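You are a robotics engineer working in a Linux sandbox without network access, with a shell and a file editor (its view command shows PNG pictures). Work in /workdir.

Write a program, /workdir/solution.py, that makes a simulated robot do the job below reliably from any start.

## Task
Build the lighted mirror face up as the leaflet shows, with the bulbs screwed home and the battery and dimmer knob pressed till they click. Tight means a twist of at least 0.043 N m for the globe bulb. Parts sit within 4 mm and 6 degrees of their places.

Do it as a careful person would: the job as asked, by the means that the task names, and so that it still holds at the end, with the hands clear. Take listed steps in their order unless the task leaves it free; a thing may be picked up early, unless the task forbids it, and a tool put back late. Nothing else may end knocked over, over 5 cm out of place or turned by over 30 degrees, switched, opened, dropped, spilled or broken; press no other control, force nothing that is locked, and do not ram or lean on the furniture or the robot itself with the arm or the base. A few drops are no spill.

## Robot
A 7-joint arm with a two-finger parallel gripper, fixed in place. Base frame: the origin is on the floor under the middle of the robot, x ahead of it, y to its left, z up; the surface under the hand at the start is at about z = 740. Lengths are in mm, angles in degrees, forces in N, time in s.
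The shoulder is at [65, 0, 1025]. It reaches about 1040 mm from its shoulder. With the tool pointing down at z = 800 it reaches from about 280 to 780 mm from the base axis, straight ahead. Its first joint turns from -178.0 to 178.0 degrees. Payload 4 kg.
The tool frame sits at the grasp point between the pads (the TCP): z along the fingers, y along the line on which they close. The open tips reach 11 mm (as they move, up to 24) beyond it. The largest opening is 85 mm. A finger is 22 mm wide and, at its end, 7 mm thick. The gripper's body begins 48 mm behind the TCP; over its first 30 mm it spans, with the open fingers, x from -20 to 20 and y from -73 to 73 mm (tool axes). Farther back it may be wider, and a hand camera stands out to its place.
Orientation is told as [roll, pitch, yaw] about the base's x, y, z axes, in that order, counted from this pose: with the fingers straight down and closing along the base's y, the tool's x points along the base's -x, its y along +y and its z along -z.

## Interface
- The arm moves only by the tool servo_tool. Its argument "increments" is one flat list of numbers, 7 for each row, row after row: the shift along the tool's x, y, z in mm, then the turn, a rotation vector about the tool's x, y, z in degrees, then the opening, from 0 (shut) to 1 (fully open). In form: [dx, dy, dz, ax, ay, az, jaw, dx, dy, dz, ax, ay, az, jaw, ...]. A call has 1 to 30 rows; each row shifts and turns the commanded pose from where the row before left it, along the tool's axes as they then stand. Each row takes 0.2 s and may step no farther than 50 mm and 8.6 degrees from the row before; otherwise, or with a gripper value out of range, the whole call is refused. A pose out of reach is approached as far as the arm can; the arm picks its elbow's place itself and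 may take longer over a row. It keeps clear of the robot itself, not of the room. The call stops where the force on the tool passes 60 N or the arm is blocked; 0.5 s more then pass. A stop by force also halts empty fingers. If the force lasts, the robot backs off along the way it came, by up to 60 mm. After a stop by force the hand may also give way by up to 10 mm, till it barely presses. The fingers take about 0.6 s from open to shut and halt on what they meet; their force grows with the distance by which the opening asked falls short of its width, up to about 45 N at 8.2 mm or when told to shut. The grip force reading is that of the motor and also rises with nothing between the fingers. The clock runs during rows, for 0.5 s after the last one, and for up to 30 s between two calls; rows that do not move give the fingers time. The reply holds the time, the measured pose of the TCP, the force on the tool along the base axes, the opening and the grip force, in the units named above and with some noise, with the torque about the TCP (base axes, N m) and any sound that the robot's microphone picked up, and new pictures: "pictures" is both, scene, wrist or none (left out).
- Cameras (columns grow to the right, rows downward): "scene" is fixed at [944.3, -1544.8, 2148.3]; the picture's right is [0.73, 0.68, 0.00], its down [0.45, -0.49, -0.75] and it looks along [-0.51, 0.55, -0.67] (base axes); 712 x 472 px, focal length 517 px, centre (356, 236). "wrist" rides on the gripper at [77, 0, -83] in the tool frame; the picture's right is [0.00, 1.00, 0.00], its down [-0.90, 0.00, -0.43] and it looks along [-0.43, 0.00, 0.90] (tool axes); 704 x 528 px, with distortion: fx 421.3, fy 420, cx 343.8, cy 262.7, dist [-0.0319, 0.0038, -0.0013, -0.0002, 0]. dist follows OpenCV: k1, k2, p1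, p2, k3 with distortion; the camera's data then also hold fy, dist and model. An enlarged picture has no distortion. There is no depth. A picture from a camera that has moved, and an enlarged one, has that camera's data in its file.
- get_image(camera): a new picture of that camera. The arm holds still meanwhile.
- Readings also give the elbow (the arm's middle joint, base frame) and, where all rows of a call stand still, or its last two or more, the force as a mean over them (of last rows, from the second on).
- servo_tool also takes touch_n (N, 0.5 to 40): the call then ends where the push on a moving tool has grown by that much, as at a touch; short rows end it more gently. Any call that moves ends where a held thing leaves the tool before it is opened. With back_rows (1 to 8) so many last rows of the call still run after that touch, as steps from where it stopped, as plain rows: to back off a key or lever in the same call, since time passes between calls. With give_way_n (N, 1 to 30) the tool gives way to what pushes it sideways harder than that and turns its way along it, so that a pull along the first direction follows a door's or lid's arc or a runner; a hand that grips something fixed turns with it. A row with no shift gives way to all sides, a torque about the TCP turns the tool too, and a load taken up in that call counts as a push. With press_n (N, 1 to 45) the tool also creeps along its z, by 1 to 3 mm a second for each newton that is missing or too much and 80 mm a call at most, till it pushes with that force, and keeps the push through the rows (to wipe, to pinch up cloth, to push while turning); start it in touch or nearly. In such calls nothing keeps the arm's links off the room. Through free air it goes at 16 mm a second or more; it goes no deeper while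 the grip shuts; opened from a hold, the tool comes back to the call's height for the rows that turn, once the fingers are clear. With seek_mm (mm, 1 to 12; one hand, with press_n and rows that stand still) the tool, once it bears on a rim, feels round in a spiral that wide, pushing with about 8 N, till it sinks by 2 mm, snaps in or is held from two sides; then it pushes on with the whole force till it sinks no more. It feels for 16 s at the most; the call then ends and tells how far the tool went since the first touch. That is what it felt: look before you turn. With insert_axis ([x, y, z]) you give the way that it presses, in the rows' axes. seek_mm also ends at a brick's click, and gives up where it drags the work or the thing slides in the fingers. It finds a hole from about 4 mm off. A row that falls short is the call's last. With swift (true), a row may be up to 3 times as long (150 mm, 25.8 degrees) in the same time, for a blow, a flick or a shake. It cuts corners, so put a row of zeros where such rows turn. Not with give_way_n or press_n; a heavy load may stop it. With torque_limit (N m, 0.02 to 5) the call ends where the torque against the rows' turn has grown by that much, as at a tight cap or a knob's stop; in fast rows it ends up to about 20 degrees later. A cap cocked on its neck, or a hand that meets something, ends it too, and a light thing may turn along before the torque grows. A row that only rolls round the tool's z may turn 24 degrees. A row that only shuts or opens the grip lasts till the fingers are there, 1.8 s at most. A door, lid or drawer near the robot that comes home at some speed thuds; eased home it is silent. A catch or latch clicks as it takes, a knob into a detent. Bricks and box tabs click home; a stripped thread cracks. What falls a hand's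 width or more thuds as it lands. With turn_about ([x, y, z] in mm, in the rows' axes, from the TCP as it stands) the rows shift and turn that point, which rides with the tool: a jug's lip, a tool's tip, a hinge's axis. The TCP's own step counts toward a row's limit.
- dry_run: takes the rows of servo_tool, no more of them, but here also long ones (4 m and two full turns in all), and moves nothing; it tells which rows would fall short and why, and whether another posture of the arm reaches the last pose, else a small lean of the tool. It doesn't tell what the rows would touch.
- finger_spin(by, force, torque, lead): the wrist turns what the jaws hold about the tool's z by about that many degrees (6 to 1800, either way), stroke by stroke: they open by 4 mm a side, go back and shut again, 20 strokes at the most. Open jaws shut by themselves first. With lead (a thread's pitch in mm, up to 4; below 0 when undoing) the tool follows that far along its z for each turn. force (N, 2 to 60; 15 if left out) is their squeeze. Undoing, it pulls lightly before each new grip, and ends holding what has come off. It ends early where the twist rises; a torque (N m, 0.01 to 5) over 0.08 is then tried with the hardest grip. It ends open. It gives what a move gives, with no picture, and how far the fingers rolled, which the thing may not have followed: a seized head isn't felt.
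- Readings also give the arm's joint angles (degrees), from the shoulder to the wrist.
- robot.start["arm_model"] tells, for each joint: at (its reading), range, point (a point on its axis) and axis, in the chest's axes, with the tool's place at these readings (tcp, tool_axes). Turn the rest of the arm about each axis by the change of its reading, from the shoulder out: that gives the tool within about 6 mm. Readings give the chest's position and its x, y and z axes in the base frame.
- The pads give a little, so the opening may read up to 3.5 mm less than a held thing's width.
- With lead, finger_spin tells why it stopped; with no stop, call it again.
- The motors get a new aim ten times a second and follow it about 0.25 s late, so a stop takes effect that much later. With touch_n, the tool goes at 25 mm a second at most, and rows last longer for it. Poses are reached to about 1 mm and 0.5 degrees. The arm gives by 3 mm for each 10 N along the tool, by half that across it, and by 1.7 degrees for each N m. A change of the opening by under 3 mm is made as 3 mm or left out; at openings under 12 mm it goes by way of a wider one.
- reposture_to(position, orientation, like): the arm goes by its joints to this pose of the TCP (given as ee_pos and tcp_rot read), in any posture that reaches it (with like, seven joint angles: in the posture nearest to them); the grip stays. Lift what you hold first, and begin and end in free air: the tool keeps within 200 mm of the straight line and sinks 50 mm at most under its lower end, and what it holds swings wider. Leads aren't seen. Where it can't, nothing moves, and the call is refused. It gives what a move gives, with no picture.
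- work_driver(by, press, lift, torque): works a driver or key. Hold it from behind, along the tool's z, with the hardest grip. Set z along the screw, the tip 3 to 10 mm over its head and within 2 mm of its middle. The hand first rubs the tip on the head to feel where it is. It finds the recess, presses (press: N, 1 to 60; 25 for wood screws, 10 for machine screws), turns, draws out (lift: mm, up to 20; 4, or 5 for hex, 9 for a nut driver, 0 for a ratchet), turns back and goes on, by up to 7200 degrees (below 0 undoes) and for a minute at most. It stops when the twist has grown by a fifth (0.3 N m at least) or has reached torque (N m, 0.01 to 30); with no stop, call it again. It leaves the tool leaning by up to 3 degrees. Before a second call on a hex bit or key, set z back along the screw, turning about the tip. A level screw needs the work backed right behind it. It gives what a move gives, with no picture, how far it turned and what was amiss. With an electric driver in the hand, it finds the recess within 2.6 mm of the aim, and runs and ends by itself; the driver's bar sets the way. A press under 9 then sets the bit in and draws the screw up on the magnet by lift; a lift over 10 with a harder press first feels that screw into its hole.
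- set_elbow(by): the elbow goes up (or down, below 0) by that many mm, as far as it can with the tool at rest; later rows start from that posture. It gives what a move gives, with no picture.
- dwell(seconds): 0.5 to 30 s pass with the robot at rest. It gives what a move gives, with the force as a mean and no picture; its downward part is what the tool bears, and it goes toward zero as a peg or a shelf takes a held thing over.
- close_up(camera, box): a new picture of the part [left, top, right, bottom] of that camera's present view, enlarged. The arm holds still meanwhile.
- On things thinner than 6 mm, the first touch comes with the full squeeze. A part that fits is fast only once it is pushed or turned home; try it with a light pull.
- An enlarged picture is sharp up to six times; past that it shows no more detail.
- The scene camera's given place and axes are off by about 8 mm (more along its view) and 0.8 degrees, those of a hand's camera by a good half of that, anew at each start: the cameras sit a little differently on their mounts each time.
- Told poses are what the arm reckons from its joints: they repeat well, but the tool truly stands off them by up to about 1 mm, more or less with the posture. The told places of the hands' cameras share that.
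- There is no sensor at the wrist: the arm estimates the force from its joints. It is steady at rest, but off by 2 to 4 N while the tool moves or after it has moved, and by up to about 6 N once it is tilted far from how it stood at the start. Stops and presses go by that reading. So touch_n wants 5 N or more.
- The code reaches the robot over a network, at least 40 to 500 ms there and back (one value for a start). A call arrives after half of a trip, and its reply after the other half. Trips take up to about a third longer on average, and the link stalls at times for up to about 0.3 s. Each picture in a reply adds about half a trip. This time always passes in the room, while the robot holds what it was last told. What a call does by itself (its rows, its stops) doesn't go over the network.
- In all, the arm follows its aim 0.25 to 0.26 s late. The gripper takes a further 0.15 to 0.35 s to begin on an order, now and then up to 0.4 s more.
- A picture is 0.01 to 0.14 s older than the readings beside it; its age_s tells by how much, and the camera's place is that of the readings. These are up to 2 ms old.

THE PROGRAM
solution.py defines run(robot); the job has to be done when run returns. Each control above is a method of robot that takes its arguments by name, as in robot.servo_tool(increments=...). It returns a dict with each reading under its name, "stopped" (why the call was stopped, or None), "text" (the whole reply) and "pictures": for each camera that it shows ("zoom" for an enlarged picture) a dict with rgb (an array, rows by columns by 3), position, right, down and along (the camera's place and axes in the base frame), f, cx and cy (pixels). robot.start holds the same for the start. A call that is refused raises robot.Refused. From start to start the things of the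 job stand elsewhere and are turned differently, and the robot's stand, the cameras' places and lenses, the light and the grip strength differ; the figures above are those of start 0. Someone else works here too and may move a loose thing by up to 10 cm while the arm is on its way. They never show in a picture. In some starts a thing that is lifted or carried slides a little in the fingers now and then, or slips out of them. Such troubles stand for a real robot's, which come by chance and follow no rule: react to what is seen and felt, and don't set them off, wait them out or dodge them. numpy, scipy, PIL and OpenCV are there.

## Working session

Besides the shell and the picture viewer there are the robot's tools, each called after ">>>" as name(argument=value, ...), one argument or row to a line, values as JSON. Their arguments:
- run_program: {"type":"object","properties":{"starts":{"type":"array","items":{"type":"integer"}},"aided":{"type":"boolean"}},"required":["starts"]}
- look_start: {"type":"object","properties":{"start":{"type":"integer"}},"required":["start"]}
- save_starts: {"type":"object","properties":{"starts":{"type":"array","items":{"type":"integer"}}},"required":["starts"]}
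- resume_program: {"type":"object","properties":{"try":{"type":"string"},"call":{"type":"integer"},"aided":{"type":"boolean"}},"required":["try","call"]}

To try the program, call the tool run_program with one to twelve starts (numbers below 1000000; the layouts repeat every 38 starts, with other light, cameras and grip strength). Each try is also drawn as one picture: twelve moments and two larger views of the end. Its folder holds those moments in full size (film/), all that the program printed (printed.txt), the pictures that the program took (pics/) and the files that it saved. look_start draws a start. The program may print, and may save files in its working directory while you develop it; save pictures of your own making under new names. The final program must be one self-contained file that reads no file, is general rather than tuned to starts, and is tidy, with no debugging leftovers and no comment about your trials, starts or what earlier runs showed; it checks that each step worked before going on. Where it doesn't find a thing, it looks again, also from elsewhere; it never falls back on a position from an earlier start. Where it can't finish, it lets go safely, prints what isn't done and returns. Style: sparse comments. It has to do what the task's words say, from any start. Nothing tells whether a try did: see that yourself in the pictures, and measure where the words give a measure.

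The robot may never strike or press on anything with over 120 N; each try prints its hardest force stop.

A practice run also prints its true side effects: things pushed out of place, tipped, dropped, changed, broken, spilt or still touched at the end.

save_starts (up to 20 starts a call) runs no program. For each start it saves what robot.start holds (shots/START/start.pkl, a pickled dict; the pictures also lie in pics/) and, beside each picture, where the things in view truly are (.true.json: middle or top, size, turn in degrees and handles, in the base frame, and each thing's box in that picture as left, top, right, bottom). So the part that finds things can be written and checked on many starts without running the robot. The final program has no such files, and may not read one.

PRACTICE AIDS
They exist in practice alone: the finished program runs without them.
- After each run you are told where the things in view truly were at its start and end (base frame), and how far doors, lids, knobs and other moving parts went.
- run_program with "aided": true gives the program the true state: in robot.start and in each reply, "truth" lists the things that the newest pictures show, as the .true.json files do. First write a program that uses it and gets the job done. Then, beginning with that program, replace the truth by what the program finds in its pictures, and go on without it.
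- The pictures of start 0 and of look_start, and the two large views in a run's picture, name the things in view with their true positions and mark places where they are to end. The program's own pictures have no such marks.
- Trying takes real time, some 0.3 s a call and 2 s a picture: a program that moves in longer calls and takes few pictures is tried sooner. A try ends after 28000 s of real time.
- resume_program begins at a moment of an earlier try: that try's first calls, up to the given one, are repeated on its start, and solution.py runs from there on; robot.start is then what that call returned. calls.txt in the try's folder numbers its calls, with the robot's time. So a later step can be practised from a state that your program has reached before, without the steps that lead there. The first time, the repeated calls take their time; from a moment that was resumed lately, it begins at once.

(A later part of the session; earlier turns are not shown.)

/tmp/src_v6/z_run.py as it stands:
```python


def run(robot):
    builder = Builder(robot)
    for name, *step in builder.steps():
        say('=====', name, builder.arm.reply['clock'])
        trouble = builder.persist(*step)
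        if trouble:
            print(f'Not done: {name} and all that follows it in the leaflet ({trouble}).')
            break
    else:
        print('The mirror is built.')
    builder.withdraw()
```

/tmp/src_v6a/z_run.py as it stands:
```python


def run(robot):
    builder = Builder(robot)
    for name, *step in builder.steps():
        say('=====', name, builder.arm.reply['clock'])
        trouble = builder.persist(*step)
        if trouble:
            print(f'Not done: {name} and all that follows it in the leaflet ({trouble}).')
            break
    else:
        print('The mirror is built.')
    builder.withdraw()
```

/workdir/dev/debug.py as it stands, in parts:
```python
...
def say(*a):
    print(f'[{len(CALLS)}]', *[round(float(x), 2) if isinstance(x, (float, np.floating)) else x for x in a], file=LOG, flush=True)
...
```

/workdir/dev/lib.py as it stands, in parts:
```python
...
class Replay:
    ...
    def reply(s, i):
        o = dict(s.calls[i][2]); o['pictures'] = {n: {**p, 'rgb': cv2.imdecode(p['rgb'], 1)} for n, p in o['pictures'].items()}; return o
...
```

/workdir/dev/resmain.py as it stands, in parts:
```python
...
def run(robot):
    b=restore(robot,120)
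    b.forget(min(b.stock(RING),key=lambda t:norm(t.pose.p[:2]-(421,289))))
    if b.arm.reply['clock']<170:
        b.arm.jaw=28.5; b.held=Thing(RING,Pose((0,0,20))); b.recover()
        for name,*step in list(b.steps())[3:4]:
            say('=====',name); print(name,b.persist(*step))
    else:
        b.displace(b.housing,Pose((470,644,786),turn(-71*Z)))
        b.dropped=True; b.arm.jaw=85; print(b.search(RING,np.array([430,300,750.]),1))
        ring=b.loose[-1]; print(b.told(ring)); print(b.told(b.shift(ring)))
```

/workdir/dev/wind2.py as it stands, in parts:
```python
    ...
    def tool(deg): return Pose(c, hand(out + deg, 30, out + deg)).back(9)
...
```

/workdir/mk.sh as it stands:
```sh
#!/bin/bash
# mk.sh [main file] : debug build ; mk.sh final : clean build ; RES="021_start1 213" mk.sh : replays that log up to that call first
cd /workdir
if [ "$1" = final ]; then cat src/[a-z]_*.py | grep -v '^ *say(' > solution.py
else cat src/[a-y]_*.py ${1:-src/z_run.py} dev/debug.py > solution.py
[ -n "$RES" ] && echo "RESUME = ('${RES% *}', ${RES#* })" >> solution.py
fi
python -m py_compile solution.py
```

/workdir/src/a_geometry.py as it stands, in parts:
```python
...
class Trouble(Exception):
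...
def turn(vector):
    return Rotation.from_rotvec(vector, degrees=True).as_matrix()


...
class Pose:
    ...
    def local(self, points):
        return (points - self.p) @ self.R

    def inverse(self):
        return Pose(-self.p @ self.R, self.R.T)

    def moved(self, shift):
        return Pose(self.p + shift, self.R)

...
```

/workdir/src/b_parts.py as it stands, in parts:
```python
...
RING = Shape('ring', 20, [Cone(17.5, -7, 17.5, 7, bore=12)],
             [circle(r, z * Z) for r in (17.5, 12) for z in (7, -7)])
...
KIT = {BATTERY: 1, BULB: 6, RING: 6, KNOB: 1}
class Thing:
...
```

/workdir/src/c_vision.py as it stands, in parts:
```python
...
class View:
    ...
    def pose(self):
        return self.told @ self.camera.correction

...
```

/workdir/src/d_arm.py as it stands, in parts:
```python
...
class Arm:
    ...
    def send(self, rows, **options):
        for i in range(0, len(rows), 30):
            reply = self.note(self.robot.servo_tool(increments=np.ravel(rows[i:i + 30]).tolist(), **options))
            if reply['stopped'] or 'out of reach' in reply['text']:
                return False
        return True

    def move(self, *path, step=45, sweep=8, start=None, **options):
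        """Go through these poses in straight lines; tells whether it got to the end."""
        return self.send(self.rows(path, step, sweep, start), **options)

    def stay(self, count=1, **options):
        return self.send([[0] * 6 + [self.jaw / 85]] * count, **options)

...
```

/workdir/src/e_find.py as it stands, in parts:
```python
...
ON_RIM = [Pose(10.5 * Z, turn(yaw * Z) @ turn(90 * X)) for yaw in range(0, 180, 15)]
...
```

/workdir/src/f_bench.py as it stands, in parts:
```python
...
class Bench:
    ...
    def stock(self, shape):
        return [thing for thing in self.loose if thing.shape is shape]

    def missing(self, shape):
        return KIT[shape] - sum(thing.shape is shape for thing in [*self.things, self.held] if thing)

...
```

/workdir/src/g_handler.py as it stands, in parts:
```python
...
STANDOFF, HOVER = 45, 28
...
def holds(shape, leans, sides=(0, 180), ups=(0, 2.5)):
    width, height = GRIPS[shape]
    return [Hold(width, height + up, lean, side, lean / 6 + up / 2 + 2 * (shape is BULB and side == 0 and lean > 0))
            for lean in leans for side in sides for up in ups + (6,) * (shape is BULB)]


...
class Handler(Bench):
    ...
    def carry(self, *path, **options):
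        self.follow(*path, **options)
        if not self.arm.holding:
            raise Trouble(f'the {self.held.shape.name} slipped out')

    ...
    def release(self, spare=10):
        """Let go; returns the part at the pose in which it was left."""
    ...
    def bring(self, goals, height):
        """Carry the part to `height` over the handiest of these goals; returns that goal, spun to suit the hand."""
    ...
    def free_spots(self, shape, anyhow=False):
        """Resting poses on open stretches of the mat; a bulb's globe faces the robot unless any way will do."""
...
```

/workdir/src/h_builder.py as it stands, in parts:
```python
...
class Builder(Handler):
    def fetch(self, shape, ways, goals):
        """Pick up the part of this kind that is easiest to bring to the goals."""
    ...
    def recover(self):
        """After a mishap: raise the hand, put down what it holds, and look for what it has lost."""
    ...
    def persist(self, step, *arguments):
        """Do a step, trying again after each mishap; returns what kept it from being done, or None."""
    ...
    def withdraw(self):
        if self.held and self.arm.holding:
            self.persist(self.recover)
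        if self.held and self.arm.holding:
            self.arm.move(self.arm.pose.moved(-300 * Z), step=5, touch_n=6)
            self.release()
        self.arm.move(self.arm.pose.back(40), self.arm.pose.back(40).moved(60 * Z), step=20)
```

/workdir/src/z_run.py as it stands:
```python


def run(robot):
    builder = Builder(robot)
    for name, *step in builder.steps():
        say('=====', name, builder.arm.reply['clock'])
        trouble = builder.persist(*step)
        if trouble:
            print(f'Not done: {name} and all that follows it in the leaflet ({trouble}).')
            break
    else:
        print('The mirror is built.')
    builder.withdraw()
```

```bash
cd /workdir && cut -c1-190 runs/043_start120/log.txt; echo; cut -c1-190 runs/044_start120/log.txt
```

```text
[4]    level ring [400.66 377.67 749.51] 14.72 33.4 33.81 60
[4]    level ring [388.13 377.58 797.76] 3.32 6.55 6.73 106
[4]    level ring [387.2  377.74 800.73] 3.94 6.51 7.22 96
[4] found ring@[ 117 -116    9] t0/0 err[-1.1  0.9 -3.6]
[4] ===== ring 1
[7] pick ring@[ 322 -137   13] t0/0 err[-0.5  1.2 -0.1] 0.76 moved [ 1.   -0.08  0.39] lean 12.0 jaw 50 roll -92.61 ease 71.9
[10] gripped 33.4 [-0.01  0.   19.29]
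[14] in hand ring@[-140    5  114] t2/0 err[-1.   0.2  0.4] [0.76 0.68] change [ 0.22 -0.09  0.21] [ 0.42 -2.07  0.01]
[14] track housing 0.57 [0.12 0.34 0.  ]
[14]    firm [ 0.03 -0.01  0.  ] housing@[ 0  0 46] t0/0 err[-1.1  0.9  9. ] -45.03
[17] in hand ring@[-106   69  102] t0/2 err[-1.4  0.9  0.1] [0.7  0.64] change [-0.01 -0.16 -0.06] [-0.06 -0.43  0.  ]
[17] track housing 0.54 [0.02 0.14 0.  ]
[17]    firm [-0.03 -0.25  0.  ] housing@[ 0  0 46] t0/0 err[-1.1  0.8  9. ] -45.02
[20] lowered [0.21 0.72 2.76] False [1.3, 0.9, 0.3]
[23] in seat ring@[-106   69   56] t0/0 err[-1.3  0.7  0.4] 0.8 0.8 [-0.48  0.35  0.37]
[23] real time 39.02 cpu 4.98

[3]    level ring [339.38 483.23 752.37] 0.49 53.85 54.55 104
[3] found ring@[  0 -84  13] t0/0 err[-1.6  1.  -0.3]
[3] shift ring@[  0 -84  13] t0/0 err[-1.6  1.  -0.3]
[8]    level ring [339.17 482.54 752.09] 0.33 95.36 95.52 202
[8] inspected ring@[  0 -85  12] t0/0 err[-1.8  0.5 -0.9]
[11] pick ring@[  0 -84  13] t0/0 err[-1.7  0.8 -0.3] 0.77 moved [0.11 0.26 0.62] lean 0.0 jaw 50 roll -89.98 ease 67.24
[14] gripped 33.8 [-0.36  0.   20.1 ]
[18] in hand ring@[ 230 -181   84] t1/1 err[-1.1  0.7  0.4] [0.87 0.79] change [ 0.45 -0.18  0.07] [-0.02 -0.33  0.  ]
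[27]    level ring [434.23 309.25 752.81] 1.79 101.78 102.71 202
[27] inspected ring@[ 190 -140   13] t0/0 err[-0.6  1.1 -0.2]
[27] real time 35.84 cpu 4.92
```

```bash
cd /workdir && python - <<'E'
s=open('dev/resmain.py').read()
s=s[:s.index("    if b.arm.reply['clock']<170")]+'''    b.arm.jaw=28.5; b.held=Thing(RING,Pose((0,0,20))); b.recover()
    others=b.stock(RING)[:-1]; b.loose=[t for t in b.loose if t not in others]
    steps=list(b.steps())
    print(b.persist(*steps[3][1:])); b.loose+=others
    for i in (4,5):
        rim(b,(20,110)[i-4])
        others=b.stock(RING); b.loose=[t for t in b.loose if t not in others]
        print(b.persist(*steps[i][1:])); b.loose+=others
def rim(b,yaw):
    spot=b.free_spots(RING)[0]
    goals=[Pose(spot.p+10*Z,turn((yaw+d)*Z)@turn(90*X)) for d in (0,15,-15,30,-30)]
    b.fetch(RING,holds(RING,(36,),ups=(2.5,4)),goals)
    goal=b.bring(goals,HOVER); tool=goal@b.held.pose.inverse()
    b.carry(tool.moved(8*Z),step=20); b.arm.move(tool.moved(-1.5*Z),step=3,touch_n=5); t=b.release(); b.dropped=True
    say('STOOD ON RIM',b.told(t))
'''
open('dev/resmain.py','w').write(s)
E
./mk.sh dev/resmain.py
```

```text
(no output)
```

>>> resume_program(
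  try="runs/038_start120",
  call=106,
  aided=true,
)

```text
start 120: the program ran to its end; ended at 443 s after 181 calls; force stops 0; side effects: none; picture: runs/045_start120/film.png
truly, at the start (base frame, mm): mirror housing middle [400.0, 542.0, 777.0], turned -45.0 degrees; mirror pane middle [174.0, 733.0, 771.0], turned -45.0 degrees; trim ring middle [482.0, 361.0, 753.0], turned -45.0 degrees; trim ring middle [599.0, 286.0, 753.0], turned 162.0 degrees; trim ring middle [584.0, 194.0, 753.0], turned 156.0 degrees; trim ring middle [421.0, 289.0, 753.0], turned 103.0 degrees; trim ring middle [508.0, 263.0, 753.0], turned -42.0 degrees; trim ring middle [530.0, 217.0, 753.0], turned -45.0 degrees; battery pack middle [342.0, 395.0, 754.0], turned 118.0 degrees; globe bulb middle [531.0, 411.0, 775.0], turned -45.0 degrees; globe bulb middle [581.0, 361.0, 775.0], turned -45.0 degrees; globe bulb middle [716.0, 322.0, 763.0], turned -60.0 degrees; globe bulb middle [736.0, 422.0, 756.0], turned 43.0 degrees; globe bulb middle [630.0, 411.0, 775.0], turned -45.0 degrees; globe bulb middle [637.0, 232.0, 762.0], turned -13.0 degrees; black dimmer knob middle [176.0, 486.0, 748.0], turned 149.0 degrees
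truly, at the end (base frame, mm): mirror housing middle [400.0, 542.0, 777.0], turned -45.0 degrees; mirror pane middle [400.0, 543.0, 787.0], turned -45.0 degrees; trim ring middle [482.0, 361.0, 753.0], turned -45.0 degrees; trim ring middle [584.0, 194.0, 753.0], turned 156.0 degrees; trim ring middle [374.0, 665.0, 796.0], turned 138.0 degrees; trim ring middle [326.0, 617.0, 796.0], turned -64.0 degrees; trim ring middle [522.0, 517.0, 796.0], turned 15.0 degrees; globe bulb middle [531.0, 411.0, 775.0], turned -45.0 degrees; globe bulb middle [581.0, 361.0, 775.0], turned -45.0 degrees; globe bulb middle [716.0, 322.0, 763.0], turned -60.0 degrees; globe bulb middle [736.0, 422.0, 756.0], turned 43.0 degrees; globe bulb middle [630.0, 411.0, 775.0], turned -45.0 degrees; globe bulb middle [637.0, 232.0, 762.0], turned -13.0 degrees; black dimmer knob middle [176.0, 486.0, 748.0], turned 149.0 degrees; project board middle [376.0, 517.0, 755.0], turned -45.0 degrees; mirror leaflet middle [553.0, 753.0, 873.0], turned -45.0 degrees
None
None
None
```

```bash
cd /workdir && cut -c1-170 runs/045_start120/log.txt | grep -v "level\|firm\|track"
```

```text
[4] found ring@[ 117 -116    9] t0/0 err[-1.1  0.9 -3.6]
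[4] shift ring@[ 117 -116    9] t0/0 err[-1.1  0.9 -3.6]
[9] inspected ring@[ 116 -116   13] t0/0 err[-1.2  1.2  0.3]
[12] pick ring@[ 116 -117   13] t0/0 err[-1.8  1.2  0.1] 0.72 moved [-0.54  0.04 -0.17] lean 24.0 jaw 50 roll -5.57 ease 44.75
[15] gripped 35.0 [-0.05  0.   22.42]
[15] way out [array([0., 0., 4.]), array([-30.  ,   0.01,   4.01]), array([-30.  ,   0.01,  70.  ])]
[19] in hand ring@[ 191 -140   61] t2/0 err[-0.1  1.5  0.4] [0.79 0.69] change [ 0.62 -0.08  0.66] [-0.68 -1.84  0.06]
[28] inspected ring@[ 190 -141   13] t0/0 err[-0.6  1.1 -0.3]
[31] pick ring@[ 190 -140   13] t0/0 err[-0.5  1.   0. ] 0.77 moved [ 0.06 -0.03  0.26] lean 12.0 jaw 50 roll -92.48 ease 75.96
[34] gripped 34.6 [-0.06  0.   20.5 ]
[38] in hand ring@[-124   -2  113] t1/0 err[-1.7  1.   0.7] [0.7  0.61] change [ 0.78 -0.25  0.15] [-0.1  -1.56 -0.  ]
[41] in hand ring@[-103   68  103] t0/1 err[-1.3  0.6  0.3] [0.71 0.64] change [ 0.06  0.04 -0.09] [ 0.36 -0.3  -0.  ]
[44] lowered [0.37 0.8  1.38] False [0.3, 1.4, 0.5]
[47] in seat ring@[-105   69   57] t0/0 err[-1.1  0.8  0.6] 0.81 0.81 [-0.54  0.49  0.59]
[50] pick ring@[ 322 -137   12] t0/0 err[-0.8  1.1 -0.8] 0.83 moved [ 0.73 -0.19 -0.33] lean 36.0 jaw 50 roll 48.5 ease 35.59
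[53] gripped 33.4 [ 0.62  0.   24.52]
[60] STOOD ON RIM ring@[ 190 -140   24] t90
[63] in seat ring@[105  67  55] t0 0.16 0.16 [-0.28 -0.86 -1.21]
[68] in seat ring@[105  68  49] t0 0.26 0.26 [ 0.61  0.01 -6.65]
[68] cocked ring@[104  63  64] t49 0.26
[71] found
[71] found ring@[ 190 -142   21] t90/90 err[-2.3 -0.6 -2.2]
[74] pick ring@[ 191 -141   22] t90/90 err[-0.7  0.1 -0.6] 0.82 moved [1.61 0.7  1.59] lean 24.0 jaw 50 roll 78.28 ease 31.04
[77] gripped 33.4 [-0.46  0.   19.74]
[81] in hand ring@[123  72 140] t0/0 err[-1.9  1.3  0.2] [0.93 0.85] change [ 1.17 -0.11  1.16] [0.01 0.19 0.  ]
[84] in hand ring@[104  68 104] t0/0 err[-1.2  1.3 -0.4] [0.87 0.79] change [ 0.05  0.   -0.08] [ 0.11 -0.01  0.  ]
[87] lowered [0.09 0.47 3.07] False [1.3, 1.8, 0.1]
[90] in seat ring@[104  69  56] t1/0 err[-1.1  0.6 -0.3] 0.73 0.73 [-0.22  0.24 -0.08]
[93] pick ring@[ 274 -120   13] t0/0 err[-0.5  1.4 -0. ] 0.87 moved [0.83 0.46 0.45] lean 36.0 jaw 50 roll -45.09 ease 32.25
[96] gripped 33.8 [-0.91  0.   24.34]
[103] STOOD ON RIM ring@[ 191 -140   24] t90
[106] in seat ring@[-106    0   54] t0 0.18 0.18 [-0.22 -0.22 -1.87]
[111] in seat ring@[-106    1   53] t0 0.26 0.26 [-0.32  0.38 -3.59]
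[111] cocked ring@[-105   -5   66] t45 0.25
[114] found
[114] found
[117] found
[117] found
[120] found
[120] found
[123] found
[123] found
[126] found
[126] found ring@[ 190 -141   24] t89/90 err[-2.1  0.5  0.3]
[126] shift ring@[ 190 -141   24] t89/90 err[-2.1  0.5  0.3]
[131] inspected ring@[ 190 -140   22] t90/90 err[-0.9  1.  -1.6]
[134] pick ring@[ 190 -140   23] t90/90 err[-1.   0.9 -1.2] 0.81 moved [-0.08 -0.18  0.38] lean 24.0 jaw 50 roll -88.19 ease 48.86
[137] gripped 33.8 [ 0.07  0.   22.21]
[141] in hand ring@[ 173 -130   98] t1/1 err[-0.2  0.1  0.3] [0.85 0.77] change [ 0.69 -0.14  0.12] [-0.03  0.35  0.  ]
[150] inspected ring@[ 190 -140   13] t0/0 err[-1.2  1.  -0.5]
[154] NO ROUTE ring@[ 190 -140   13] t0/0 err[-1.2  1.  -0.5] [ 0.  0. -1.] 65.27 76.89 [array([ 0.,  0., 45.])]
[158] NO ROUTE ring@[ 190 -140   13] t0/0 err[-1.2  1.  -0.5] [ 0.  0. -1.] 80.27 76.89 [array([ 0.,  0., 45.])]
[162] NO ROUTE ring@[ 190 -140   13] t0/0 err[-1.2  1.  -0.5] [ 0.  0. -1.] 95.27 76.89 [array([ 0.,  0., 45.])]
[165] pick ring@[ 190 -140   13] t0/0 err[-0.8  1.   0.1] 0.79 moved [0.38 0.01 0.56] lean 0.0 jaw 50 roll -99.73 ease 76.89
[168] gripped 35.0 [-0.06  0.   20.92]
[172] in hand ring@[-161  -14  124] t0/0 err[-1.2  0.3  0.5] [0.86 0.78] change [ 0.17 -0.1   0.28] [-0.27 -0.11 -0.  ]
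[175] in hand ring@[-104    0  104] t0/0 err[-1.2  0.2  0.8] [0.83 0.75] change [ 0.28 -0.03 -0.33] [ 0.27 -0.33  0.  ]
[178] lowered [-0.4   0.08  0.37] False [0.6, 0.6, -0.3]
[181] in seat ring@[-105    0   56] t0/0 err[-1.6  0.3  0.3] 0.68 0.68 [-0.73 -0.11  0.25]
[181] real time 332.04 cpu 81.6
```

```bash
cd /workdir
cat > dev/stress.py <<'E'

def run(robot):
    rng = np.random.default_rng(int(robot.start['pictures']['wrist']['rgb'].sum()) % 100000)
    budget = {'n': 0}
    plain = Handler.carry
    def carry(self, *path, **options):
        if budget['n'] > 0 and sys._getframe(1).f_code.co_name == 'bring' and sys._getframe(2).f_locals.get('host') is self.housing:
            budget['n'] -= 1
            rows = self.arm.rows(path, 45, 8)
            k = int(rng.integers(1, max(2, len(rows) - 1)))
            rows = [list(r) for r in rows[:k + 2]]
            for r in rows[k:]: r[6] = min(1, (self.arm.width + 22) / 85)
            self.arm.send(rows); self.arm.stay(); self.arm.stay()
            say('DROPPED', self.held.shape.name, np.round(self.frame.local(self.arm.pose.p)))
            raise Trouble('simulated slip')
        return plain(self, *path, **options)
    Handler.carry = carry
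    builder = Builder(robot); failed = []
    for name, *step in builder.steps():
        if name in ('bulb 3', 'bulb 4', 'bulb 5', 'bulb 6', 'bulb 2'): continue
        budget['n'] = 0 if name in ('finding the kit', 'the pane') else 2 if name in ('ring 1', 'ring 6', 'bulb 1') else 1
        say('=====', name, builder.arm.reply['clock'])
        trouble = builder.persist(*step)
        if trouble:
            failed.append((name, str(trouble)))
            if name in ('finding the kit', 'the pane') or len(failed) > 1: break
    print('failed', failed, 'missing', {s.name: builder.missing(s) for s in KIT})
    builder.withdraw()
E
./mk.sh dev/stress.py
```

```text
(no output)
```

>>> run_program(
  starts=[200,201,202,203,204,205,207,208],
  aided=true,
)

```text
start 200: the program ran to its end; ended at 4285 s after 1822 calls; force stops 0; side effects: glo bulb2 on the floor; glo ring3 on the floor; glo knob on the floor; picture: runs/046_start200/film.png
truly, at the start (base frame, mm): mirror housing middle [400.0, 542.0, 777.0], turned -45.0 degrees; mirror pane middle [174.0, 733.0, 771.0], turned -45.0 degrees; trim ring middle [464.0, 359.0, 753.0], turned 99.0 degrees; trim ring middle [530.0, 313.0, 753.0], turned -45.0 degrees; trim ring middle [583.0, 199.0, 753.0], turned 10.0 degrees; trim ring middle [467.0, 187.0, 747.0], turned -106.0 degrees; trim ring middle [438.0, 252.0, 753.0], turned 159.0 degrees; trim ring middle [513.0, 233.0, 753.0], turned 162.0 degrees; battery pack middle [287.0, 436.0, 754.0], turned -103.0 degrees; globe bulb middle [386.0, 369.0, 762.0], turned 32.0 degrees; globe bulb middle [581.0, 361.0, 775.0], turned -45.0 degrees; globe bulb middle [552.0, 150.0, 762.0], turned -23.0 degrees; globe bulb middle [690.0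, 287.0, 762.0], turned -124.0 degrees; globe bulb middle [630.0, 411.0, 775.0], turned -45.0 degrees; globe bulb middle [789.0, 438.0, 756.0], turned 179.0 degrees; black dimmer knob middle [379.0, 280.0, 748.0], turned 160.0 degrees
truly, at the end (base frame, mm): mirror housing middle [400.0, 541.0, 777.0], turned -45.0 degrees; mirror pane middle [399.0, 541.0, 787.0], turned -45.0 degrees; trim ring middle [522.0, 515.0, 796.0], turned -36.0 degrees; trim ring middle [474.0, 467.0, 796.0], turned 139.0 degrees; trim ring middle [374.0, 663.0, 796.0], turned -46.0 degrees; globe bulb middle [388.0, 385.0, 762.0], turned 66.0 degrees; globe bulb middle [564.0, 390.0, 789.0], turned -31.0 degrees; globe bulb middle [273.0, -367.0, 16.0], turned -19.0 degrees; globe bulb middle [690.0, 287.0, 762.0], turned -125.0 degrees; globe bulb middle [374.0, 664.0, 821.0], turned 20.0 degrees; globe bulb middle [789.0, 438.0, 756.0], turned 179.0 degrees
failed [('ring 6', 'the ring is not where it was'), ('the knob', 'a knob was not found')] missing {'battery': 0, 'bulb': 1, 'ring': 1, 'knob': 1}

start 201: the program ran to its end; ended at 936 s after 661 calls; force stops 0; side effects: none; picture: runs/046_start201/film.png
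truly, at the start (base frame, mm): mirror housing middle [400.0, 542.0, 777.0], turned -45.0 degrees; mirror pane middle [174.0, 733.0, 771.0], turned -45.0 degrees; trim ring middle [375.0, 368.0, 753.0], turned -148.0 degrees; trim ring middle [511.0, 212.0, 753.0], turned 143.0 degrees; trim ring middle [578.0, 265.0, 753.0], turned -45.0 degrees; trim ring middle [641.0, 211.0, 753.0], turned 179.0 degrees; trim ring middle [452.0, 240.0, 753.0], turned 155.0 degrees; trim ring middle [541.0, 159.0, 753.0], turned 165.0 degrees; battery pack middle [289.0, 395.0, 754.0], turned 31.0 degrees; globe bulb middle [440.0, 323.0, 762.0], turned -6.0 degrees; globe bulb middle [518.0, 328.0, 762.0], turned 58.0 degrees; globe bulb middle [630.0, 312.0, 775.0], turned -45.0 degrees; globe bulb middle [721.0, 424.0, 756.0], turned -124.0 degrees; globe bulb middle [630.0, 411.0, 775.0], turned -45.0 degrees; globe bulb middle [680.0, 361.0, 775.0], turned -45.0 degrees; black dimmer knob middle [189.0, 517.0, 754.0], turned -129.0 degrees
truly, at the end (base frame, mm): mirror housing middle [401.0, 542.0, 777.0], turned -45.0 degrees; mirror pane middle [400.0, 542.0, 787.0], turned -45.0 degrees; trim ring middle [327.0, 617.0, 796.0], turned -121.0 degrees; trim ring middle [375.0, 664.0, 796.0], turned -53.0 degrees; trim ring middle [278.0, 568.0, 796.0], turned 10.0 degrees; trim ring middle [474.0, 467.0, 796.0], turned 44.0 degrees; trim ring middle [524.0, 515.0, 796.0], turned 104.0 degrees; trim ring middle [427.0, 420.0, 796.0], turned -11.0 degrees; globe bulb middle [440.0, 323.0, 762.0], turned -6.0 degrees; globe bulb middle [576.0, 313.0, 762.0], turned -136.0 degrees; globe bulb middle [516.0, 559.0, 805.0], turned -87.0 degrees; globe bulb middle [721.0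, 424.0, 756.0], turned -124.0 degrees; globe bulb middle [375.0, 664.0, 821.0], turned 19.0 degrees; globe bulb middle [679.0, 361.0, 775.0], turned -45.0 degrees; black dimmer knob middle [348.0, 490.0, 797.0], turned -113.0 degrees; project board middle [375.0, 517.0, 755.0], turned -45.0 degrees
failed [] missing {'battery': 0, 'bulb': 0, 'ring': 0, 'knob': 0}

start 202: the program ran to its end; ended at 1384 s after 1174 calls; force stops 0; side effects: none; picture: runs/046_start202/film.png
truly, at the start (base frame, mm): mirror housing middle [365.0, 436.0, 777.0], turned -45.0 degrees; mirror pane middle [139.0, 626.0, 771.0], turned -45.0 degrees; trim ring middle [200.0, 329.0, 751.0], turned 134.0 degrees; trim ring middle [448.0, 197.0, 753.0], turned 46.0 degrees; trim ring middle [425.0, 135.0, 753.0], turned -34.0 degrees; trim ring middle [646.0, 158.0, 753.0], turned 164.0 degrees; trim ring middle [548.0, 87.0, 753.0], turned 64.0 degrees; trim ring middle [473.0, 100.0, 753.0], turned -54.0 degrees; battery pack middle [331.0, 222.0, 754.0], turned 146.0 degrees; globe bulb middle [496.0, 305.0, 775.0], turned -45.0 degrees; globe bulb middle [545.0, 255.0, 775.0], turned -45.0 degrees; globe bulb middle [595.0, 206.0, 775.0], turned -45.0 degrees; globe bulb middle [545.0, 354.0, 775.0], turned -45.0 degrees; globe bulb middle [517.0, 172.0, 762.0], turned -49.0 degrees; globe bulb middle [579.0, 149.0, 762.0], turned 35.0 degrees; project board middle [340.0, 411.0, 755.0], turned -45.0 degrees
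truly, at the end (base frame, mm): mirror housing middle [365.0, 435.0, 777.0], turned -45.0 degrees; mirror pane middle [365.0, 436.0, 787.0], turned -45.0 degrees; trim ring middle [340.0, 557.0, 796.0], turned -125.0 degrees; trim ring middle [488.0, 408.0, 796.0], turned -132.0 degrees; trim ring middle [366.0, 321.0, 805.0], turned 35.0 degrees; trim ring middle [381.0, 232.0, 753.0], turned -165.0 degrees; trim ring middle [243.0, 461.0, 796.0], turned 67.0 degrees; globe bulb middle [496.0, 305.0, 775.0], turned -45.0 degrees; globe bulb middle [545.0, 255.0, 775.0], turned -45.0 degrees; globe bulb middle [595.0, 206.0, 775.0], turned -45.0 degrees; globe bulb middle [545.0, 354.0, 775.0], turned -45.0 degrees; globe bulb middle [517.0, 172.0, 762.0], turned -48.0 degrees; globe bulb middle [579.0, 149.0, 762.0], turned 36.0 degrees; project board middle [340.0, 411.0, 755.0], turned -45.0 degrees; mirror leaflet middle [548.0, 592.0, 873.0], turned -47.0 degrees
failed [('ring 4', 'no way to put the ring in its place'), ('ring 6', 'simulated slip')] missing {'battery': 0, 'bulb': 0, 'ring': 1, 'knob': 0}

start 203: the program ran to its end; ended at 1210 s after 724 calls; force stops 0; side effects: glo bulb0 on the floor; glo bulb2 on the floor; glo ring3 on the floor; picture: runs/046_start203/film.png
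truly, at the start (base frame, mm): mirror housing middle [506.0, 506.0, 777.0], turned -45.0 degrees; mirror pane middle [280.0, 697.0, 771.0], turned -45.0 degrees; trim ring middle [588.0, 326.0, 753.0], turned -45.0 degrees; trim ring middle [651.0, 280.0, 753.0], turned 87.0 degrees; trim ring middle [684.0, 230.0, 753.0], turned -45.0 degrees; trim ring middle [322.0, 409.0, 750.0], turned -83.0 degrees; trim ring middle [573.0, 198.0, 753.0], turned 72.0 degrees; trim ring middle [636.0, 182.0, 753.0], turned -45.0 degrees; battery pack middle [465.0, 336.0, 754.0], turned -95.0 degrees; globe bulb middle [637.0, 375.0, 775.0], turned -45.0 degrees; globe bulb middle [538.0, 264.0, 762.0], turned 168.0 degrees; globe bulb middle [719.0, 172.0, 762.0], turned -42.0 degrees; globe bulb middle [841.0, 240.0, 761.0], turned -67.0 degrees; globe bulb middle [736.0, 375.0, 775.0], turned -45.0 degrees; globe bulb middle [902.0, 378.0, 756.0], turned 122.0 degrees; black dimmer knob middle [258.0, 473.0, 748.0], turned 85.0 degrees
truly, at the end (base frame, mm): mirror housing middle [507.0, 506.0, 777.0], turned -45.0 degrees; mirror pane middle [506.0, 506.0, 787.0], turned -45.0 degrees; trim ring middle [433.0, 581.0, 796.0], turned 21.0 degrees; trim ring middle [581.0, 431.0, 796.0], turned -164.0 degrees; trim ring middle [385.0, 532.0, 796.0], turned -90.0 degrees; trim ring middle [481.0, 628.0, 796.0], turned -105.0 degrees; trim ring middle [629.0, 479.0, 796.0], turned -85.0 degrees; globe bulb middle [39.0, 316.0, 16.0], turned 54.0 degrees; globe bulb middle [518.0, 286.0, 762.0], turned 137.0 degrees; globe bulb middle [299.0, 417.0, 16.0], turned -96.0 degrees; globe bulb middle [841.0, 240.0, 761.0], turned -67.0 degrees; globe bulb middle [482.0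, 629.0, 821.0], turned 21.0 degrees; globe bulb middle [902.0, 378.0, 756.0], turned 122.0 degrees; black dimmer knob middle [455.0, 454.0, 797.0], turned 167.0 degrees; project board middle [481.0, 481.0, 755.0], turned -45.0 degrees; mirror leaflet middle [666.0, 683.0, 873.0], turned -46.0 degrees
failed [('ring 6', 'the ring has moved')] missing {'battery': 0, 'bulb': 2, 'ring': 0, 'knob': 0}

start 204: the program ran to its end; ended at 1255 s after 583 calls; force stops 0; side effects: none; picture: runs/046_start204/film.png
truly, at the start (base frame, mm): mirror housing middle [365.0, 515.0, 777.0], turned -45.0 degrees; mirror pane middle [139.0, 708.0, 771.0], turned -45.0 degrees; trim ring middle [343.0, 357.0, 753.0], turned 49.0 degrees; trim ring middle [515.0, 270.0, 753.0], turned 103.0 degrees; trim ring middle [551.0, 171.0, 753.0], turned 19.0 degrees; trim ring middle [381.0, 299.0, 753.0], turned -140.0 degrees; trim ring middle [465.0, 180.0, 753.0], turned 112.0 degrees; trim ring middle [699.0, 317.0, 753.0], turned 52.0 degrees; battery pack middle [248.0, 413.0, 754.0], turned -144.0 degrees; globe bulb middle [495.0, 384.0, 775.0], turned -45.0 degrees; globe bulb middle [544.0, 334.0, 775.0], turned -45.0 degrees; globe bulb middle [614.0, 246.0, 762.0], turned 28.0 degrees; globe bulb middle [666.0, 432.0, 756.0], turned 1.0 degrees; globe bulb middle [594.0, 383.0, 775.0], turned -45.0 degrees; globe bulb middle [435.0, 254.0, 762.0], turned -104.0 degrees
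truly, at the end (base frame, mm): mirror housing middle [365.0, 516.0, 777.0], turned -45.0 degrees; mirror pane middle [365.0, 516.0, 787.0], turned -45.0 degrees; trim ring middle [340.0, 638.0, 796.0], turned 140.0 degrees; trim ring middle [439.0, 441.0, 796.0], turned 88.0 degrees; trim ring middle [487.0, 489.0, 796.0], turned -125.0 degrees; trim ring middle [291.0, 590.0, 796.0], turned 60.0 degrees; trim ring middle [243.0, 543.0, 796.0], turned -50.0 degrees; trim ring middle [633.0, 343.0, 769.0], turned 112.0 degrees; globe bulb middle [340.0, 638.0, 821.0], turned 31.0 degrees; globe bulb middle [614.0, 246.0, 762.0], turned 28.0 degrees; globe bulb middle [666.0, 432.0, 756.0], turned 1.0 degrees; globe bulb middle [498.0, 318.0, 762.0], turned -136.0 degrees; globe bulb middle [435.0, 255.0, 762.0], turned -104.0 degrees; black dimmer knob middle [313.0, 464.0, 797.0], turned -66.0 degrees; project board middle [340.0, 491.0, 755.0], turned -45.0 degrees; mirror leaflet middle [519.0, 704.0, 873.0], turned -47.0 degrees
failed [('ring 6', 'no way to take a ring')] missing {'battery': 0, 'bulb': 1, 'ring': 0, 'knob': 0}

start 205: the program ran to its end; ended at 1975 s after 891 calls; force stops 0; side effects: glo ring1 on the floor; picture: runs/046_start205/film.png
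truly, at the start (base frame, mm): mirror housing middle [259.0, 542.0, 777.0], turned -45.0 degrees; mirror pane middle [33.0, 733.0, 771.0], turned -45.0 degrees; trim ring middle [494.0, 211.0, 753.0], turned 0.0 degrees; trim ring middle [388.0, 313.0, 753.0], turned -45.0 degrees; trim ring middle [421.0, 233.0, 753.0], turned -71.0 degrees; trim ring middle [210.0, 305.0, 747.0], turned -151.0 degrees; trim ring middle [325.0, 246.0, 753.0], turned -30.0 degrees; trim ring middle [369.0, 188.0, 753.0], turned -154.0 degrees; battery pack middle [243.0, 363.0, 754.0], turned -53.0 degrees; globe bulb middle [390.0, 411.0, 775.0], turned -45.0 degrees; globe bulb middle [439.0, 361.0, 775.0], turned -45.0 degrees; globe bulb middle [568.0, 302.0, 762.0], turned -103.0 degrees; globe bulb middle [463.0, 490.0, 762.0], turned 140.0 degrees; globe bulb middle [549.0, 457.0, 756.0], turned 28.0 degrees; globe bulb middle [538.0, 361.0, 775.0], turned -45.0 degrees; black dimmer knob middle [137.0, 478.0, 754.0], turned 53.0 degrees
truly, at the end (base frame, mm): mirror housing middle [259.0, 543.0, 777.0], turned -45.0 degrees; mirror pane middle [259.0, 544.0, 787.0], turned -45.0 degrees; trim ring middle [381.0, 515.0, 796.0], turned 15.0 degrees; trim ring middle [186.0, 617.0, 796.0], turned 131.0 degrees; trim ring middle [333.0, 468.0, 796.0], turned -106.0 degrees; trim ring middle [233.0, 665.0, 796.0], turned 15.0 degrees; trim ring middle [137.0, 569.0, 796.0], turned 16.0 degrees; globe bulb middle [317.0, 532.0, 805.0], turned -29.0 degrees; globe bulb middle [233.0, 665.0, 821.0], turned 155.0 degrees; globe bulb middle [568.0, 302.0, 762.0], turned -103.0 degrees; globe bulb middle [463.0, 491.0, 762.0], turned 142.0 degrees; globe bulb middle [549.0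, 457.0, 756.0], turned 28.0 degrees; globe bulb middle [538.0, 362.0, 775.0], turned -45.0 degrees; black dimmer knob middle [207.0, 490.0, 797.0], turned 8.0 degrees; project board middle [234.0, 517.0, 755.0], turned -45.0 degrees; mirror leaflet middle [430.0, 729.0, 873.0], turned -44.0 degrees
failed [('ring 6', 'the ring is not where it was')] missing {'battery': 0, 'bulb': 0, 'ring': 0, 'knob': 0}

start 207: the program ran to its end; ended at 656 s after 356 calls; force stops 0; side effects: none; picture: runs/046_start207/film.png
truly, at the start (base frame, mm): mirror housing middle [353.0, 427.0, 777.0], turned -45.0 degrees; mirror pane middle [128.0, 620.0, 771.0], turned -45.0 degrees; trim ring middle [273.0, 278.0, 753.0], turned 0.0 degrees; trim ring middle [516.0, 181.0, 753.0], turned 46.0 degrees; trim ring middle [561.0, 133.0, 753.0], turned 85.0 degrees; trim ring middle [357.0, 219.0, 753.0], turned -159.0 degrees; trim ring middle [428.0, 137.0, 753.0], turned 153.0 degrees; trim ring middle [475.0, 77.0, 753.0], turned -147.0 degrees; battery pack middle [191.0, 378.0, 754.0], turned -96.0 degrees; globe bulb middle [483.0, 296.0, 775.0], turned -45.0 degrees; globe bulb middle [532.0, 246.0, 775.0], turned -45.0 degrees; globe bulb middle [581.0, 196.0, 775.0], turned -45.0 degrees; globe bulb middle [689.0, 173.0, 762.0], turned -15.0 degrees; globe bulb middle [611.0, 371.0, 756.0], turned 7.0 degrees; globe bulb middle [668.0, 265.0, 762.0], turned -70.0 degrees; black dimmer knob middle [92.0, 444.0, 754.0], turned 144.0 degrees
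truly, at the end (base frame, mm): mirror housing middle [346.0, 432.0, 777.0], turned -46.0 degrees; mirror pane middle [354.0, 429.0, 809.0], turned -45.0 degrees; trim ring middle [273.0, 278.0, 753.0], turned 0.0 degrees; trim ring middle [516.0, 181.0, 753.0], turned 46.0 degrees; trim ring middle [561.0, 133.0, 753.0], turned 85.0 degrees; trim ring middle [357.0, 219.0, 753.0], turned -159.0 degrees; trim ring middle [428.0, 137.0, 753.0], turned 153.0 degrees; trim ring middle [475.0, 77.0, 753.0], turned -147.0 degrees; battery pack middle [322.0, 391.0, 794.0], turned -65.0 degrees; globe bulb middle [483.0, 296.0, 775.0], turned -45.0 degrees; globe bulb middle [532.0, 246.0, 775.0], turned -45.0 degrees; globe bulb middle [581.0, 196.0, 775.0], turned -45.0 degrees; globe bulb middle [689.0, 173.0, 762.0], turned -15.0 degrees; globe bulb middle [611.0, 371.0, 756.0], turned 7.0 degrees; globe bulb middle [668.0, 265.0, 762.0], turned -70.0 degrees; black dimmer knob middle [92.0, 444.0, 754.0], turned 144.0 degrees
failed [('the battery', 'no way to take a battery'), ('the pane', 'the pane is not down on the housing')] missing {'battery': 1, 'bulb': 0, 'ring': 0, 'knob': 0}

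start 208: the program ran to its end; ended at 1386 s after 709 calls; force stops 0; side effects: none; picture: runs/046_start208/film.png
truly, at the start (base frame, mm): mirror housing middle [471.0, 471.0, 777.0], turned -45.0 degrees; mirror pane middle [245.0, 662.0, 771.0], turned -45.0 degrees; trim ring middle [403.0, 256.0, 750.0], turned 107.0 degrees; trim ring middle [617.0, 235.0, 753.0], turned -39.0 degrees; trim ring middle [530.0, 231.0, 753.0], turned 142.0 degrees; trim ring middle [541.0, 114.0, 750.0], turned 7.0 degrees; trim ring middle [673.0, 150.0, 753.0], turned 129.0 degrees; trim ring middle [617.0, 98.0, 753.0], turned 140.0 degrees; battery pack middle [384.0, 342.0, 754.0], turned -45.0 degrees; globe bulb middle [602.0, 340.0, 775.0], turned -45.0 degrees; globe bulb middle [651.0, 291.0, 775.0], turned -45.0 degrees; globe bulb middle [723.0, 205.0, 766.0], turned 3.0 degrees; globe bulb middle [793.0, 260.0, 762.0], turned 150.0 degrees; globe bulb middle [701.0, 340.0, 775.0], turned -45.0 degrees; globe bulb middle [750.0, 291.0, 775.0], turned -45.0 degrees; black dimmer knob middle [287.0, 462.0, 754.0], turned -133.0 degrees
truly, at the end (base frame, mm): mirror housing middle [471.0, 468.0, 777.0], turned -43.0 degrees; mirror pane middle [472.0, 469.0, 787.0], turned -43.0 degrees; trim ring middle [416.0, 574.0, 796.0], turned 20.0 degrees; trim ring middle [618.0, 236.0, 753.0], turned -39.0 degrees; trim ring middle [522.0, 252.0, 753.0], turned 105.0 degrees; trim ring middle [539.0, 207.0, 753.0], turned 69.0 degrees; trim ring middle [674.0, 151.0, 753.0], turned 129.0 degrees; trim ring middle [618.0, 100.0, 753.0], turned 140.0 degrees; globe bulb middle [603.0, 342.0, 775.0], turned -45.0 degrees; globe bulb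 middle [652.0, 292.0, 775.0], turned -45.0 degrees; globe bulb middle [724.0, 206.0, 766.0], turned 4.0 degrees; globe bulb middle [794.0, 262.0, 762.0], turned 149.0 degrees; globe bulb middle [702.0, 342.0, 775.0], turned -45.0 degrees; globe bulb middle [751.0, 292.0, 775.0], turned -45.0 degrees; black dimmer knob middle [288.0, 464.0, 754.0], turned -133.0 degrees; project board middle [447.0, 448.0, 755.0], turned -45.0 degrees
failed [('the battery', 'the battery did not click'), ('ring 1', 'the ring did not go in')] missing {'battery': 0, 'bulb': 0, 'ring': 0, 'knob': 0}
```

```bash
cd /workdir; cp /tmp/final_v6.py solution.py; for s in 200 202 203; do echo "=== $s"; grep -E "=====|DROPPED|TROUBLE|found [a-z]|way out|make room|shift|gone|STOPPED|PROBED|SOUGHT" runs/046_start$s/log.txt | cut -c1-130 | sed 's/stopped in row [0-9]*: //; s/; the commanded pose is now.*//; s/array//g' | grep -v "simulated slip" | awk 'NR>1' | awk '/the battery [0-9]/{f=1} f' | awk '{k=$0; sub(/^\[[0-9]+\] /,"",k); if (k!=p) print; p=k}' | head -64; done
```

```text
=== 200
[36] ===== the battery 39.8
[47] DROPPED battery [ 48.  -9. 155.]
[54] found battery@[51 -9 55] t0/0 err[ 1.7 -2.   1.1] yaw-0.2
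[82] ===== the pane 123.9
[115] ===== ring 1 186.8
[126] DROPPED ring [123. -99. 152.]
[130] gone bulb@[ 107 -138   25] t72/67 err[ -0.8 -17.7   0.8]
[136] found bulb@[  94 -123   22] t73/67 err[ 0.4 -1.3 -1.8]
[136] found ring@[ 564 -233   22] t82
[147] DROPPED ring [-23.  -5. 146.]
[151] found ring@[-14 -20  58] t9/0 err[ 1.7 -1.2  2.1]
[170] ===== ring 2 302.5
[178] found ring@[ 245 -120   14] t0/0 err[ 0.6 -1.   0.8]
[178] TROUBLE install Trouble('the ring is not where it was') 
[190] DROPPED ring [146. -26. 160.]
[194] found ring@[167 -51  13] t10/0 err[ 1.1 -2.8 -0.1]
[213] ===== ring 3 363.7
[224] DROPPED ring [112. -25. 159.]
[228] found ring@[127 -30  60] t0/0 err[ 0.1 -1.8  4. ]
[236] TROUBLE install Trouble('the ring has moved') 
[245] found ring@[ 450 -234   33] t82
[245] TROUBLE install Trouble('the ring is not where it was') 
[254] found ring@[ 597 -234   34] t93
[254] TROUBLE install Trouble('the ring is not where it was') 
[274] ===== ring 4 450.0
[285] DROPPED ring [ 45. -14. 130.]
[289] found ring@[ 39 -16  57] t11/0 err[ 1.9 -1.7  1.4]
[308] ===== ring 5 496.0
[308] shift ring@[167 -51  13] t10/0 err[ 1.1 -2.8 -0.1]
[344] DROPPED ring [ 172. -130.  100.]
[348] found ring@[ 189 -131   12] t11/0 err[ 1.8 -1.5 -1. ]
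[368] ===== ring 6 578.5
[368] shift ring@[ 597 -234   34] t93
[373] found ring@[ 482 -235   26] t83
[373] TROUBLE install Trouble('the ring is not where it was') 
[394] found ring@[ 589 -233   20] t78
[402] found ring@[ 462 -235   23] t82
[402] TROUBLE install Trouble('the ring is not where it was') 
[411] found ring@[ 614 -236   22] t94
[411] TROUBLE install Trouble('the ring is not where it was') 
[412] shift ring@[ 614 -236   22] t94
[417] found ring@[ 488 -235   29] t83
[417] TROUBLE install Trouble('the ring is not where it was') 
[426] found ring@[ 397 -234   33] t83
[426] TROUBLE install Trouble('the ring is not where it was') 
[435] found ring@[ 568 -237   22] t92
[435] TROUBLE install Trouble('the ring is not where it was') 
[436] shift ring@[ 568 -237   22] t92
[441] found ring@[ 449 -235   30] t84
[441] TROUBLE install Trouble('the ring is not where it was') 
[441] ===== bulb 1 699.8
[455] DROPPED bulb [240. -98. 110.]
[477] gone bulb@[256  -1  43] t1/0 err[ 0.2 -2.1 -0. ]
[477] found bulb@[256   0  44] t0/0 err[ 1.  -1.4  0.8]
[480] gone ring@[ 449 -235   30] t84
[495] found ring@[-314 -233   23] t88
[529] DROPPED bulb [217.   8. 126.]
[533] found bulb@[225   8  52] t140/1 err[-1.5 -5.6  8.7]
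[562] PROBED [ 0.52  0.04 -0.06] False [-1.6, -0.9, 4.1]
[614] STOPPED the torque grew by the amount asked
[625] ===== the knob 1054.3
[636] DROPPED knob [ 105. -156.  112.]
[640] gone bulb@[225   8  52] t140/0 err[-1.5 -5.6  8.7]
[643] found bulb@[223   8  57] t64/0 err[ 7.6 -3.6  4.6]
=== 202
[36] ===== the battery 40.5
[47] DROPPED battery [ 11. -60. 115.]
[51] found battery@[ 28 -70  57] t11/12 err[ 1.5 -0.1 -4.1] yaw0.6
[77] ===== the pane 125.7
[94] STOPPED the held thing left the tool
[96] TROUBLE fit_pane Trouble('the pane could not be carried to the housing') 
[135] ===== ring 1 247.4
[146] DROPPED ring [ -63. -134.  146.]
[150] found ring@[ -52 -154   13] t10/0 err[ 2.  -0.2  0.3]
[161] DROPPED ring [ 62. -68. 166.]
[165] found ring@[ 79 -80  59] t0/37 err[-2.2  0.9 -5.8]
[184] ===== ring 2 316.1
[192] TROUBLE install Trouble('the ring is not where it was') 
[212] DROPPED ring [108.  -1. 133.]
[216] found ring@[-76  60  66] t90
[243] ===== ring 3 414.0
[262] DROPPED ring [ 327. -103.  107.]
[266] found ring@[ 344 -107   12] t0/0 err[ 0.8 -0.2 -0.6]
[266] found ring@[  81 -103   26] t92
[285] ===== ring 4 473.3
[296] DROPPED ring [108. -33. 195.]
[303] gone ring@[-76  60  66] t90
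[303] found ring@[133 -54  64] t90/90 err[ 0.5 -0.1 -3.3]
[306] found ring@[ 412 -231   27] t81
[315] TROUBLE install Trouble('the ring is not where it was') 
[362] PROBED [-0.86  1.36 11.78] True [-0.1, -0.1, 2.8]
[364] PROBED [ 0.74 -1.44 19.88] True [-1.8, -0.5, 1.1]
[366] PROBED [-0.36  1.16 12.28] True [-1.6, 0.8, 2.5]
[368] PROBED [ 0.14 -1.34 19.28] True [-1.8, 0.7, 2.8]
[370] PROBED [-0.66  0.26 11.88] True [-0.7, 1.4, 1.0]
[372] PROBED [ 0.04  0.56 11.88] True [0.3, 2.7, 2.2]
[375] STOPPED it sank and bears again, or is held from two sides
[375] SOUGHT [-1.16  1.66 10.38] it sank and bears again, or is held from two sides
[407] PROBED [-1.23  1.3  14.49] True [-0.5, 2.7, 2.6]
[409] PROBED [ 1.37 -1.1  18.49] True [1.9, 1.5, 2.6]
[411] PROBED [-0.33  1.2  15.79] True [-0.3, 1.6, 1.8]
[413] PROBED [-0.73 -0.2  14.59] True [-1.7, 3.4, 2.6]
[415] PROBED [-1.23 -0.2  14.69] True [-1.4, 1.5, 1.5]
[417] PROBED [ 1.97  0.2  19.19] True [-1.0, 0.0, 1.4]
[420] SOUGHT [-1.13  0.8  13.59] None
[440] PROBED [-0.84  1.02 14.22] True [0.5, 0.4, 3.0]
[442] PROBED [ 0.16 -0.38 13.92] True [-3.4, 2.8, 2.3]
[444] PROBED [-0.04  0.62 13.92] True [-0.6, 1.0, 2.8]
[446] PROBED [ 0.26 -0.38 13.72] True [-1.6, 1.1, 4.0]
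[448] PROBED [-0.74 -0.68 13.52] True [-0.2, -0.1, 3.5]
[450] PROBED [ 0.26  0.82 13.42] True [-2.7, -0.7, 4.0]
[453] STOPPED it sank and bears again, or is held from two sides
[453] SOUGHT [-0.64 -1.08 13.62] it sank and bears again, or is held from two sides
[454] TROUBLE install Trouble('the ring did not go in') 
[531] TROUBLE install Trouble('no way to put the ring in its place') 
[544] found ring@[125 -22  56] t0/0 err[-0.3 -0.3  0. ]
[578] TROUBLE install Trouble('no way to put the ring in its place') 
[717] ===== ring 5 899.5
[744] shift ring@[  81 -103   26] t92
[765] TROUBLE install Trouble('the ring is not where it was') 
[914] TROUBLE install Trouble('no way to put the ring in its place') 
[956] DROPPED ring [   1. -100.  163.]
[960] found ring@[  54 -242   20] t90
[976] TROUBLE install Trouble('the ring is not where it was') 
[1004] ===== ring 6 1134.8
[1021] found ring@[-225 -236   19] t88 ring@[-188 -235   17] t87
[1021] shift ring@[-188 -235   17] t87
[1026] gone ring@[-225 -236   19] t88
[1026] found ring@[ -53 -240   28] t93
=== 203
[36] ===== the battery 42.7
[47] DROPPED battery [ 61. -10. 155.]
[51] found battery@[ 57 -14  51] t0/0 err[ 1.2 -1.2 -3.2] yaw-0.2
[80] ===== the pane 130.0
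[113] ===== ring 1 191.3
[124] DROPPED ring [-104.   -8.  131.]
[128] found ring@[ 73 -69  66] t94
[139] DROPPED ring [ 180. -132.  128.]
[143] gone ring@[ 73 -69  66] t94
[143] found ring@[ 246 -165   12] t0/180 err[-1.1 -1.1 -0.9]
[143] found ring@[ 426 -231   23] t81
[162] ===== ring 2 266.9
[170] TROUBLE install Trouble('the ring is not where it was') 
[190] DROPPED ring [ 265. -103.   91.]
[194] found ring@[ 281 -112   12] t0/0 err[-0.8 -0.2 -1.2]
[221] ===== ring 3 353.1
[240] DROPPED ring [ 41. -45. 155.]
[244] found ring@[ 72 -52  58] t0/0 err[-0.8 -0.9  1.7]
[244] found ring@[-132  -31   67] t90/90 err[-0.1 -0.  -0.5]
[263] ===== ring 4 415.6
[274] DROPPED ring [229. -38. 100.]
[278] found ring@[235 -42  13] t0/0 err[-0.4  0.   0.2]
[297] ===== ring 5 459.0
[308] DROPPED ring [  7. -91. 167.]
[312] found ring@[  -3 -177   11] t0/180 err[-0.5 -1.4 -1.9]
[331] ===== ring 6 509.5
[331] shift ring@[-132  -31   67] t90/90 err[-0.1 -0.  -0.5]
[367] DROPPED ring [ 206. -134.  106.]
[371] gone bulb@[ 197 -143   25] t71/67 err[ 18.4 -22.7   0.9]
[371] found bulb@[ 163 -139   22] t70/67 err[ 0.1 -0.2 -2.4]
[371] found ring@[ 544 -231   27] t82
[379] TROUBLE install Trouble('the ring has moved') 
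[388] TROUBLE install Trouble('the ring is not where it was') 
[400] found ring@[ 513 -230   25] t79
[408] TROUBLE install Trouble('the ring has moved') 
[444] ===== bulb 1 675.0
[458] DROPPED bulb [243. -37. 110.]
[483] gone ring@[ 552 -270   36] t80
[483] found ring@[-201 -235   20] t87
[501] gone ring@[-201 -235   20] t87
[501] found ring@[ 90 -21  65] t91/0 err[-26.4  -5.1   9.2]
[532] DROPPED bulb [ -2.  -0. 202.]
[536] gone ring@[ 90 -21  65] t91/0 err[-26.4  -5.1   9.2]
[545] found ring@[-223 -236   18] t87
[551] gone ring@[-223 -236   18] t87
[551] found ring@[ 541 -231   24] t82
[584] gone ring@[ 541 -231   24] t82
[623] STOPPED the torque grew by the amount asked
[682] ===== the knob 1145.0
[693] DROPPED knob [-120. -158.  100.]
[697] found knob@[-129 -160   14] t7/0 err[ 0.3 -1.2  0.4]
[697] found ring@[93 42 67] t92
```

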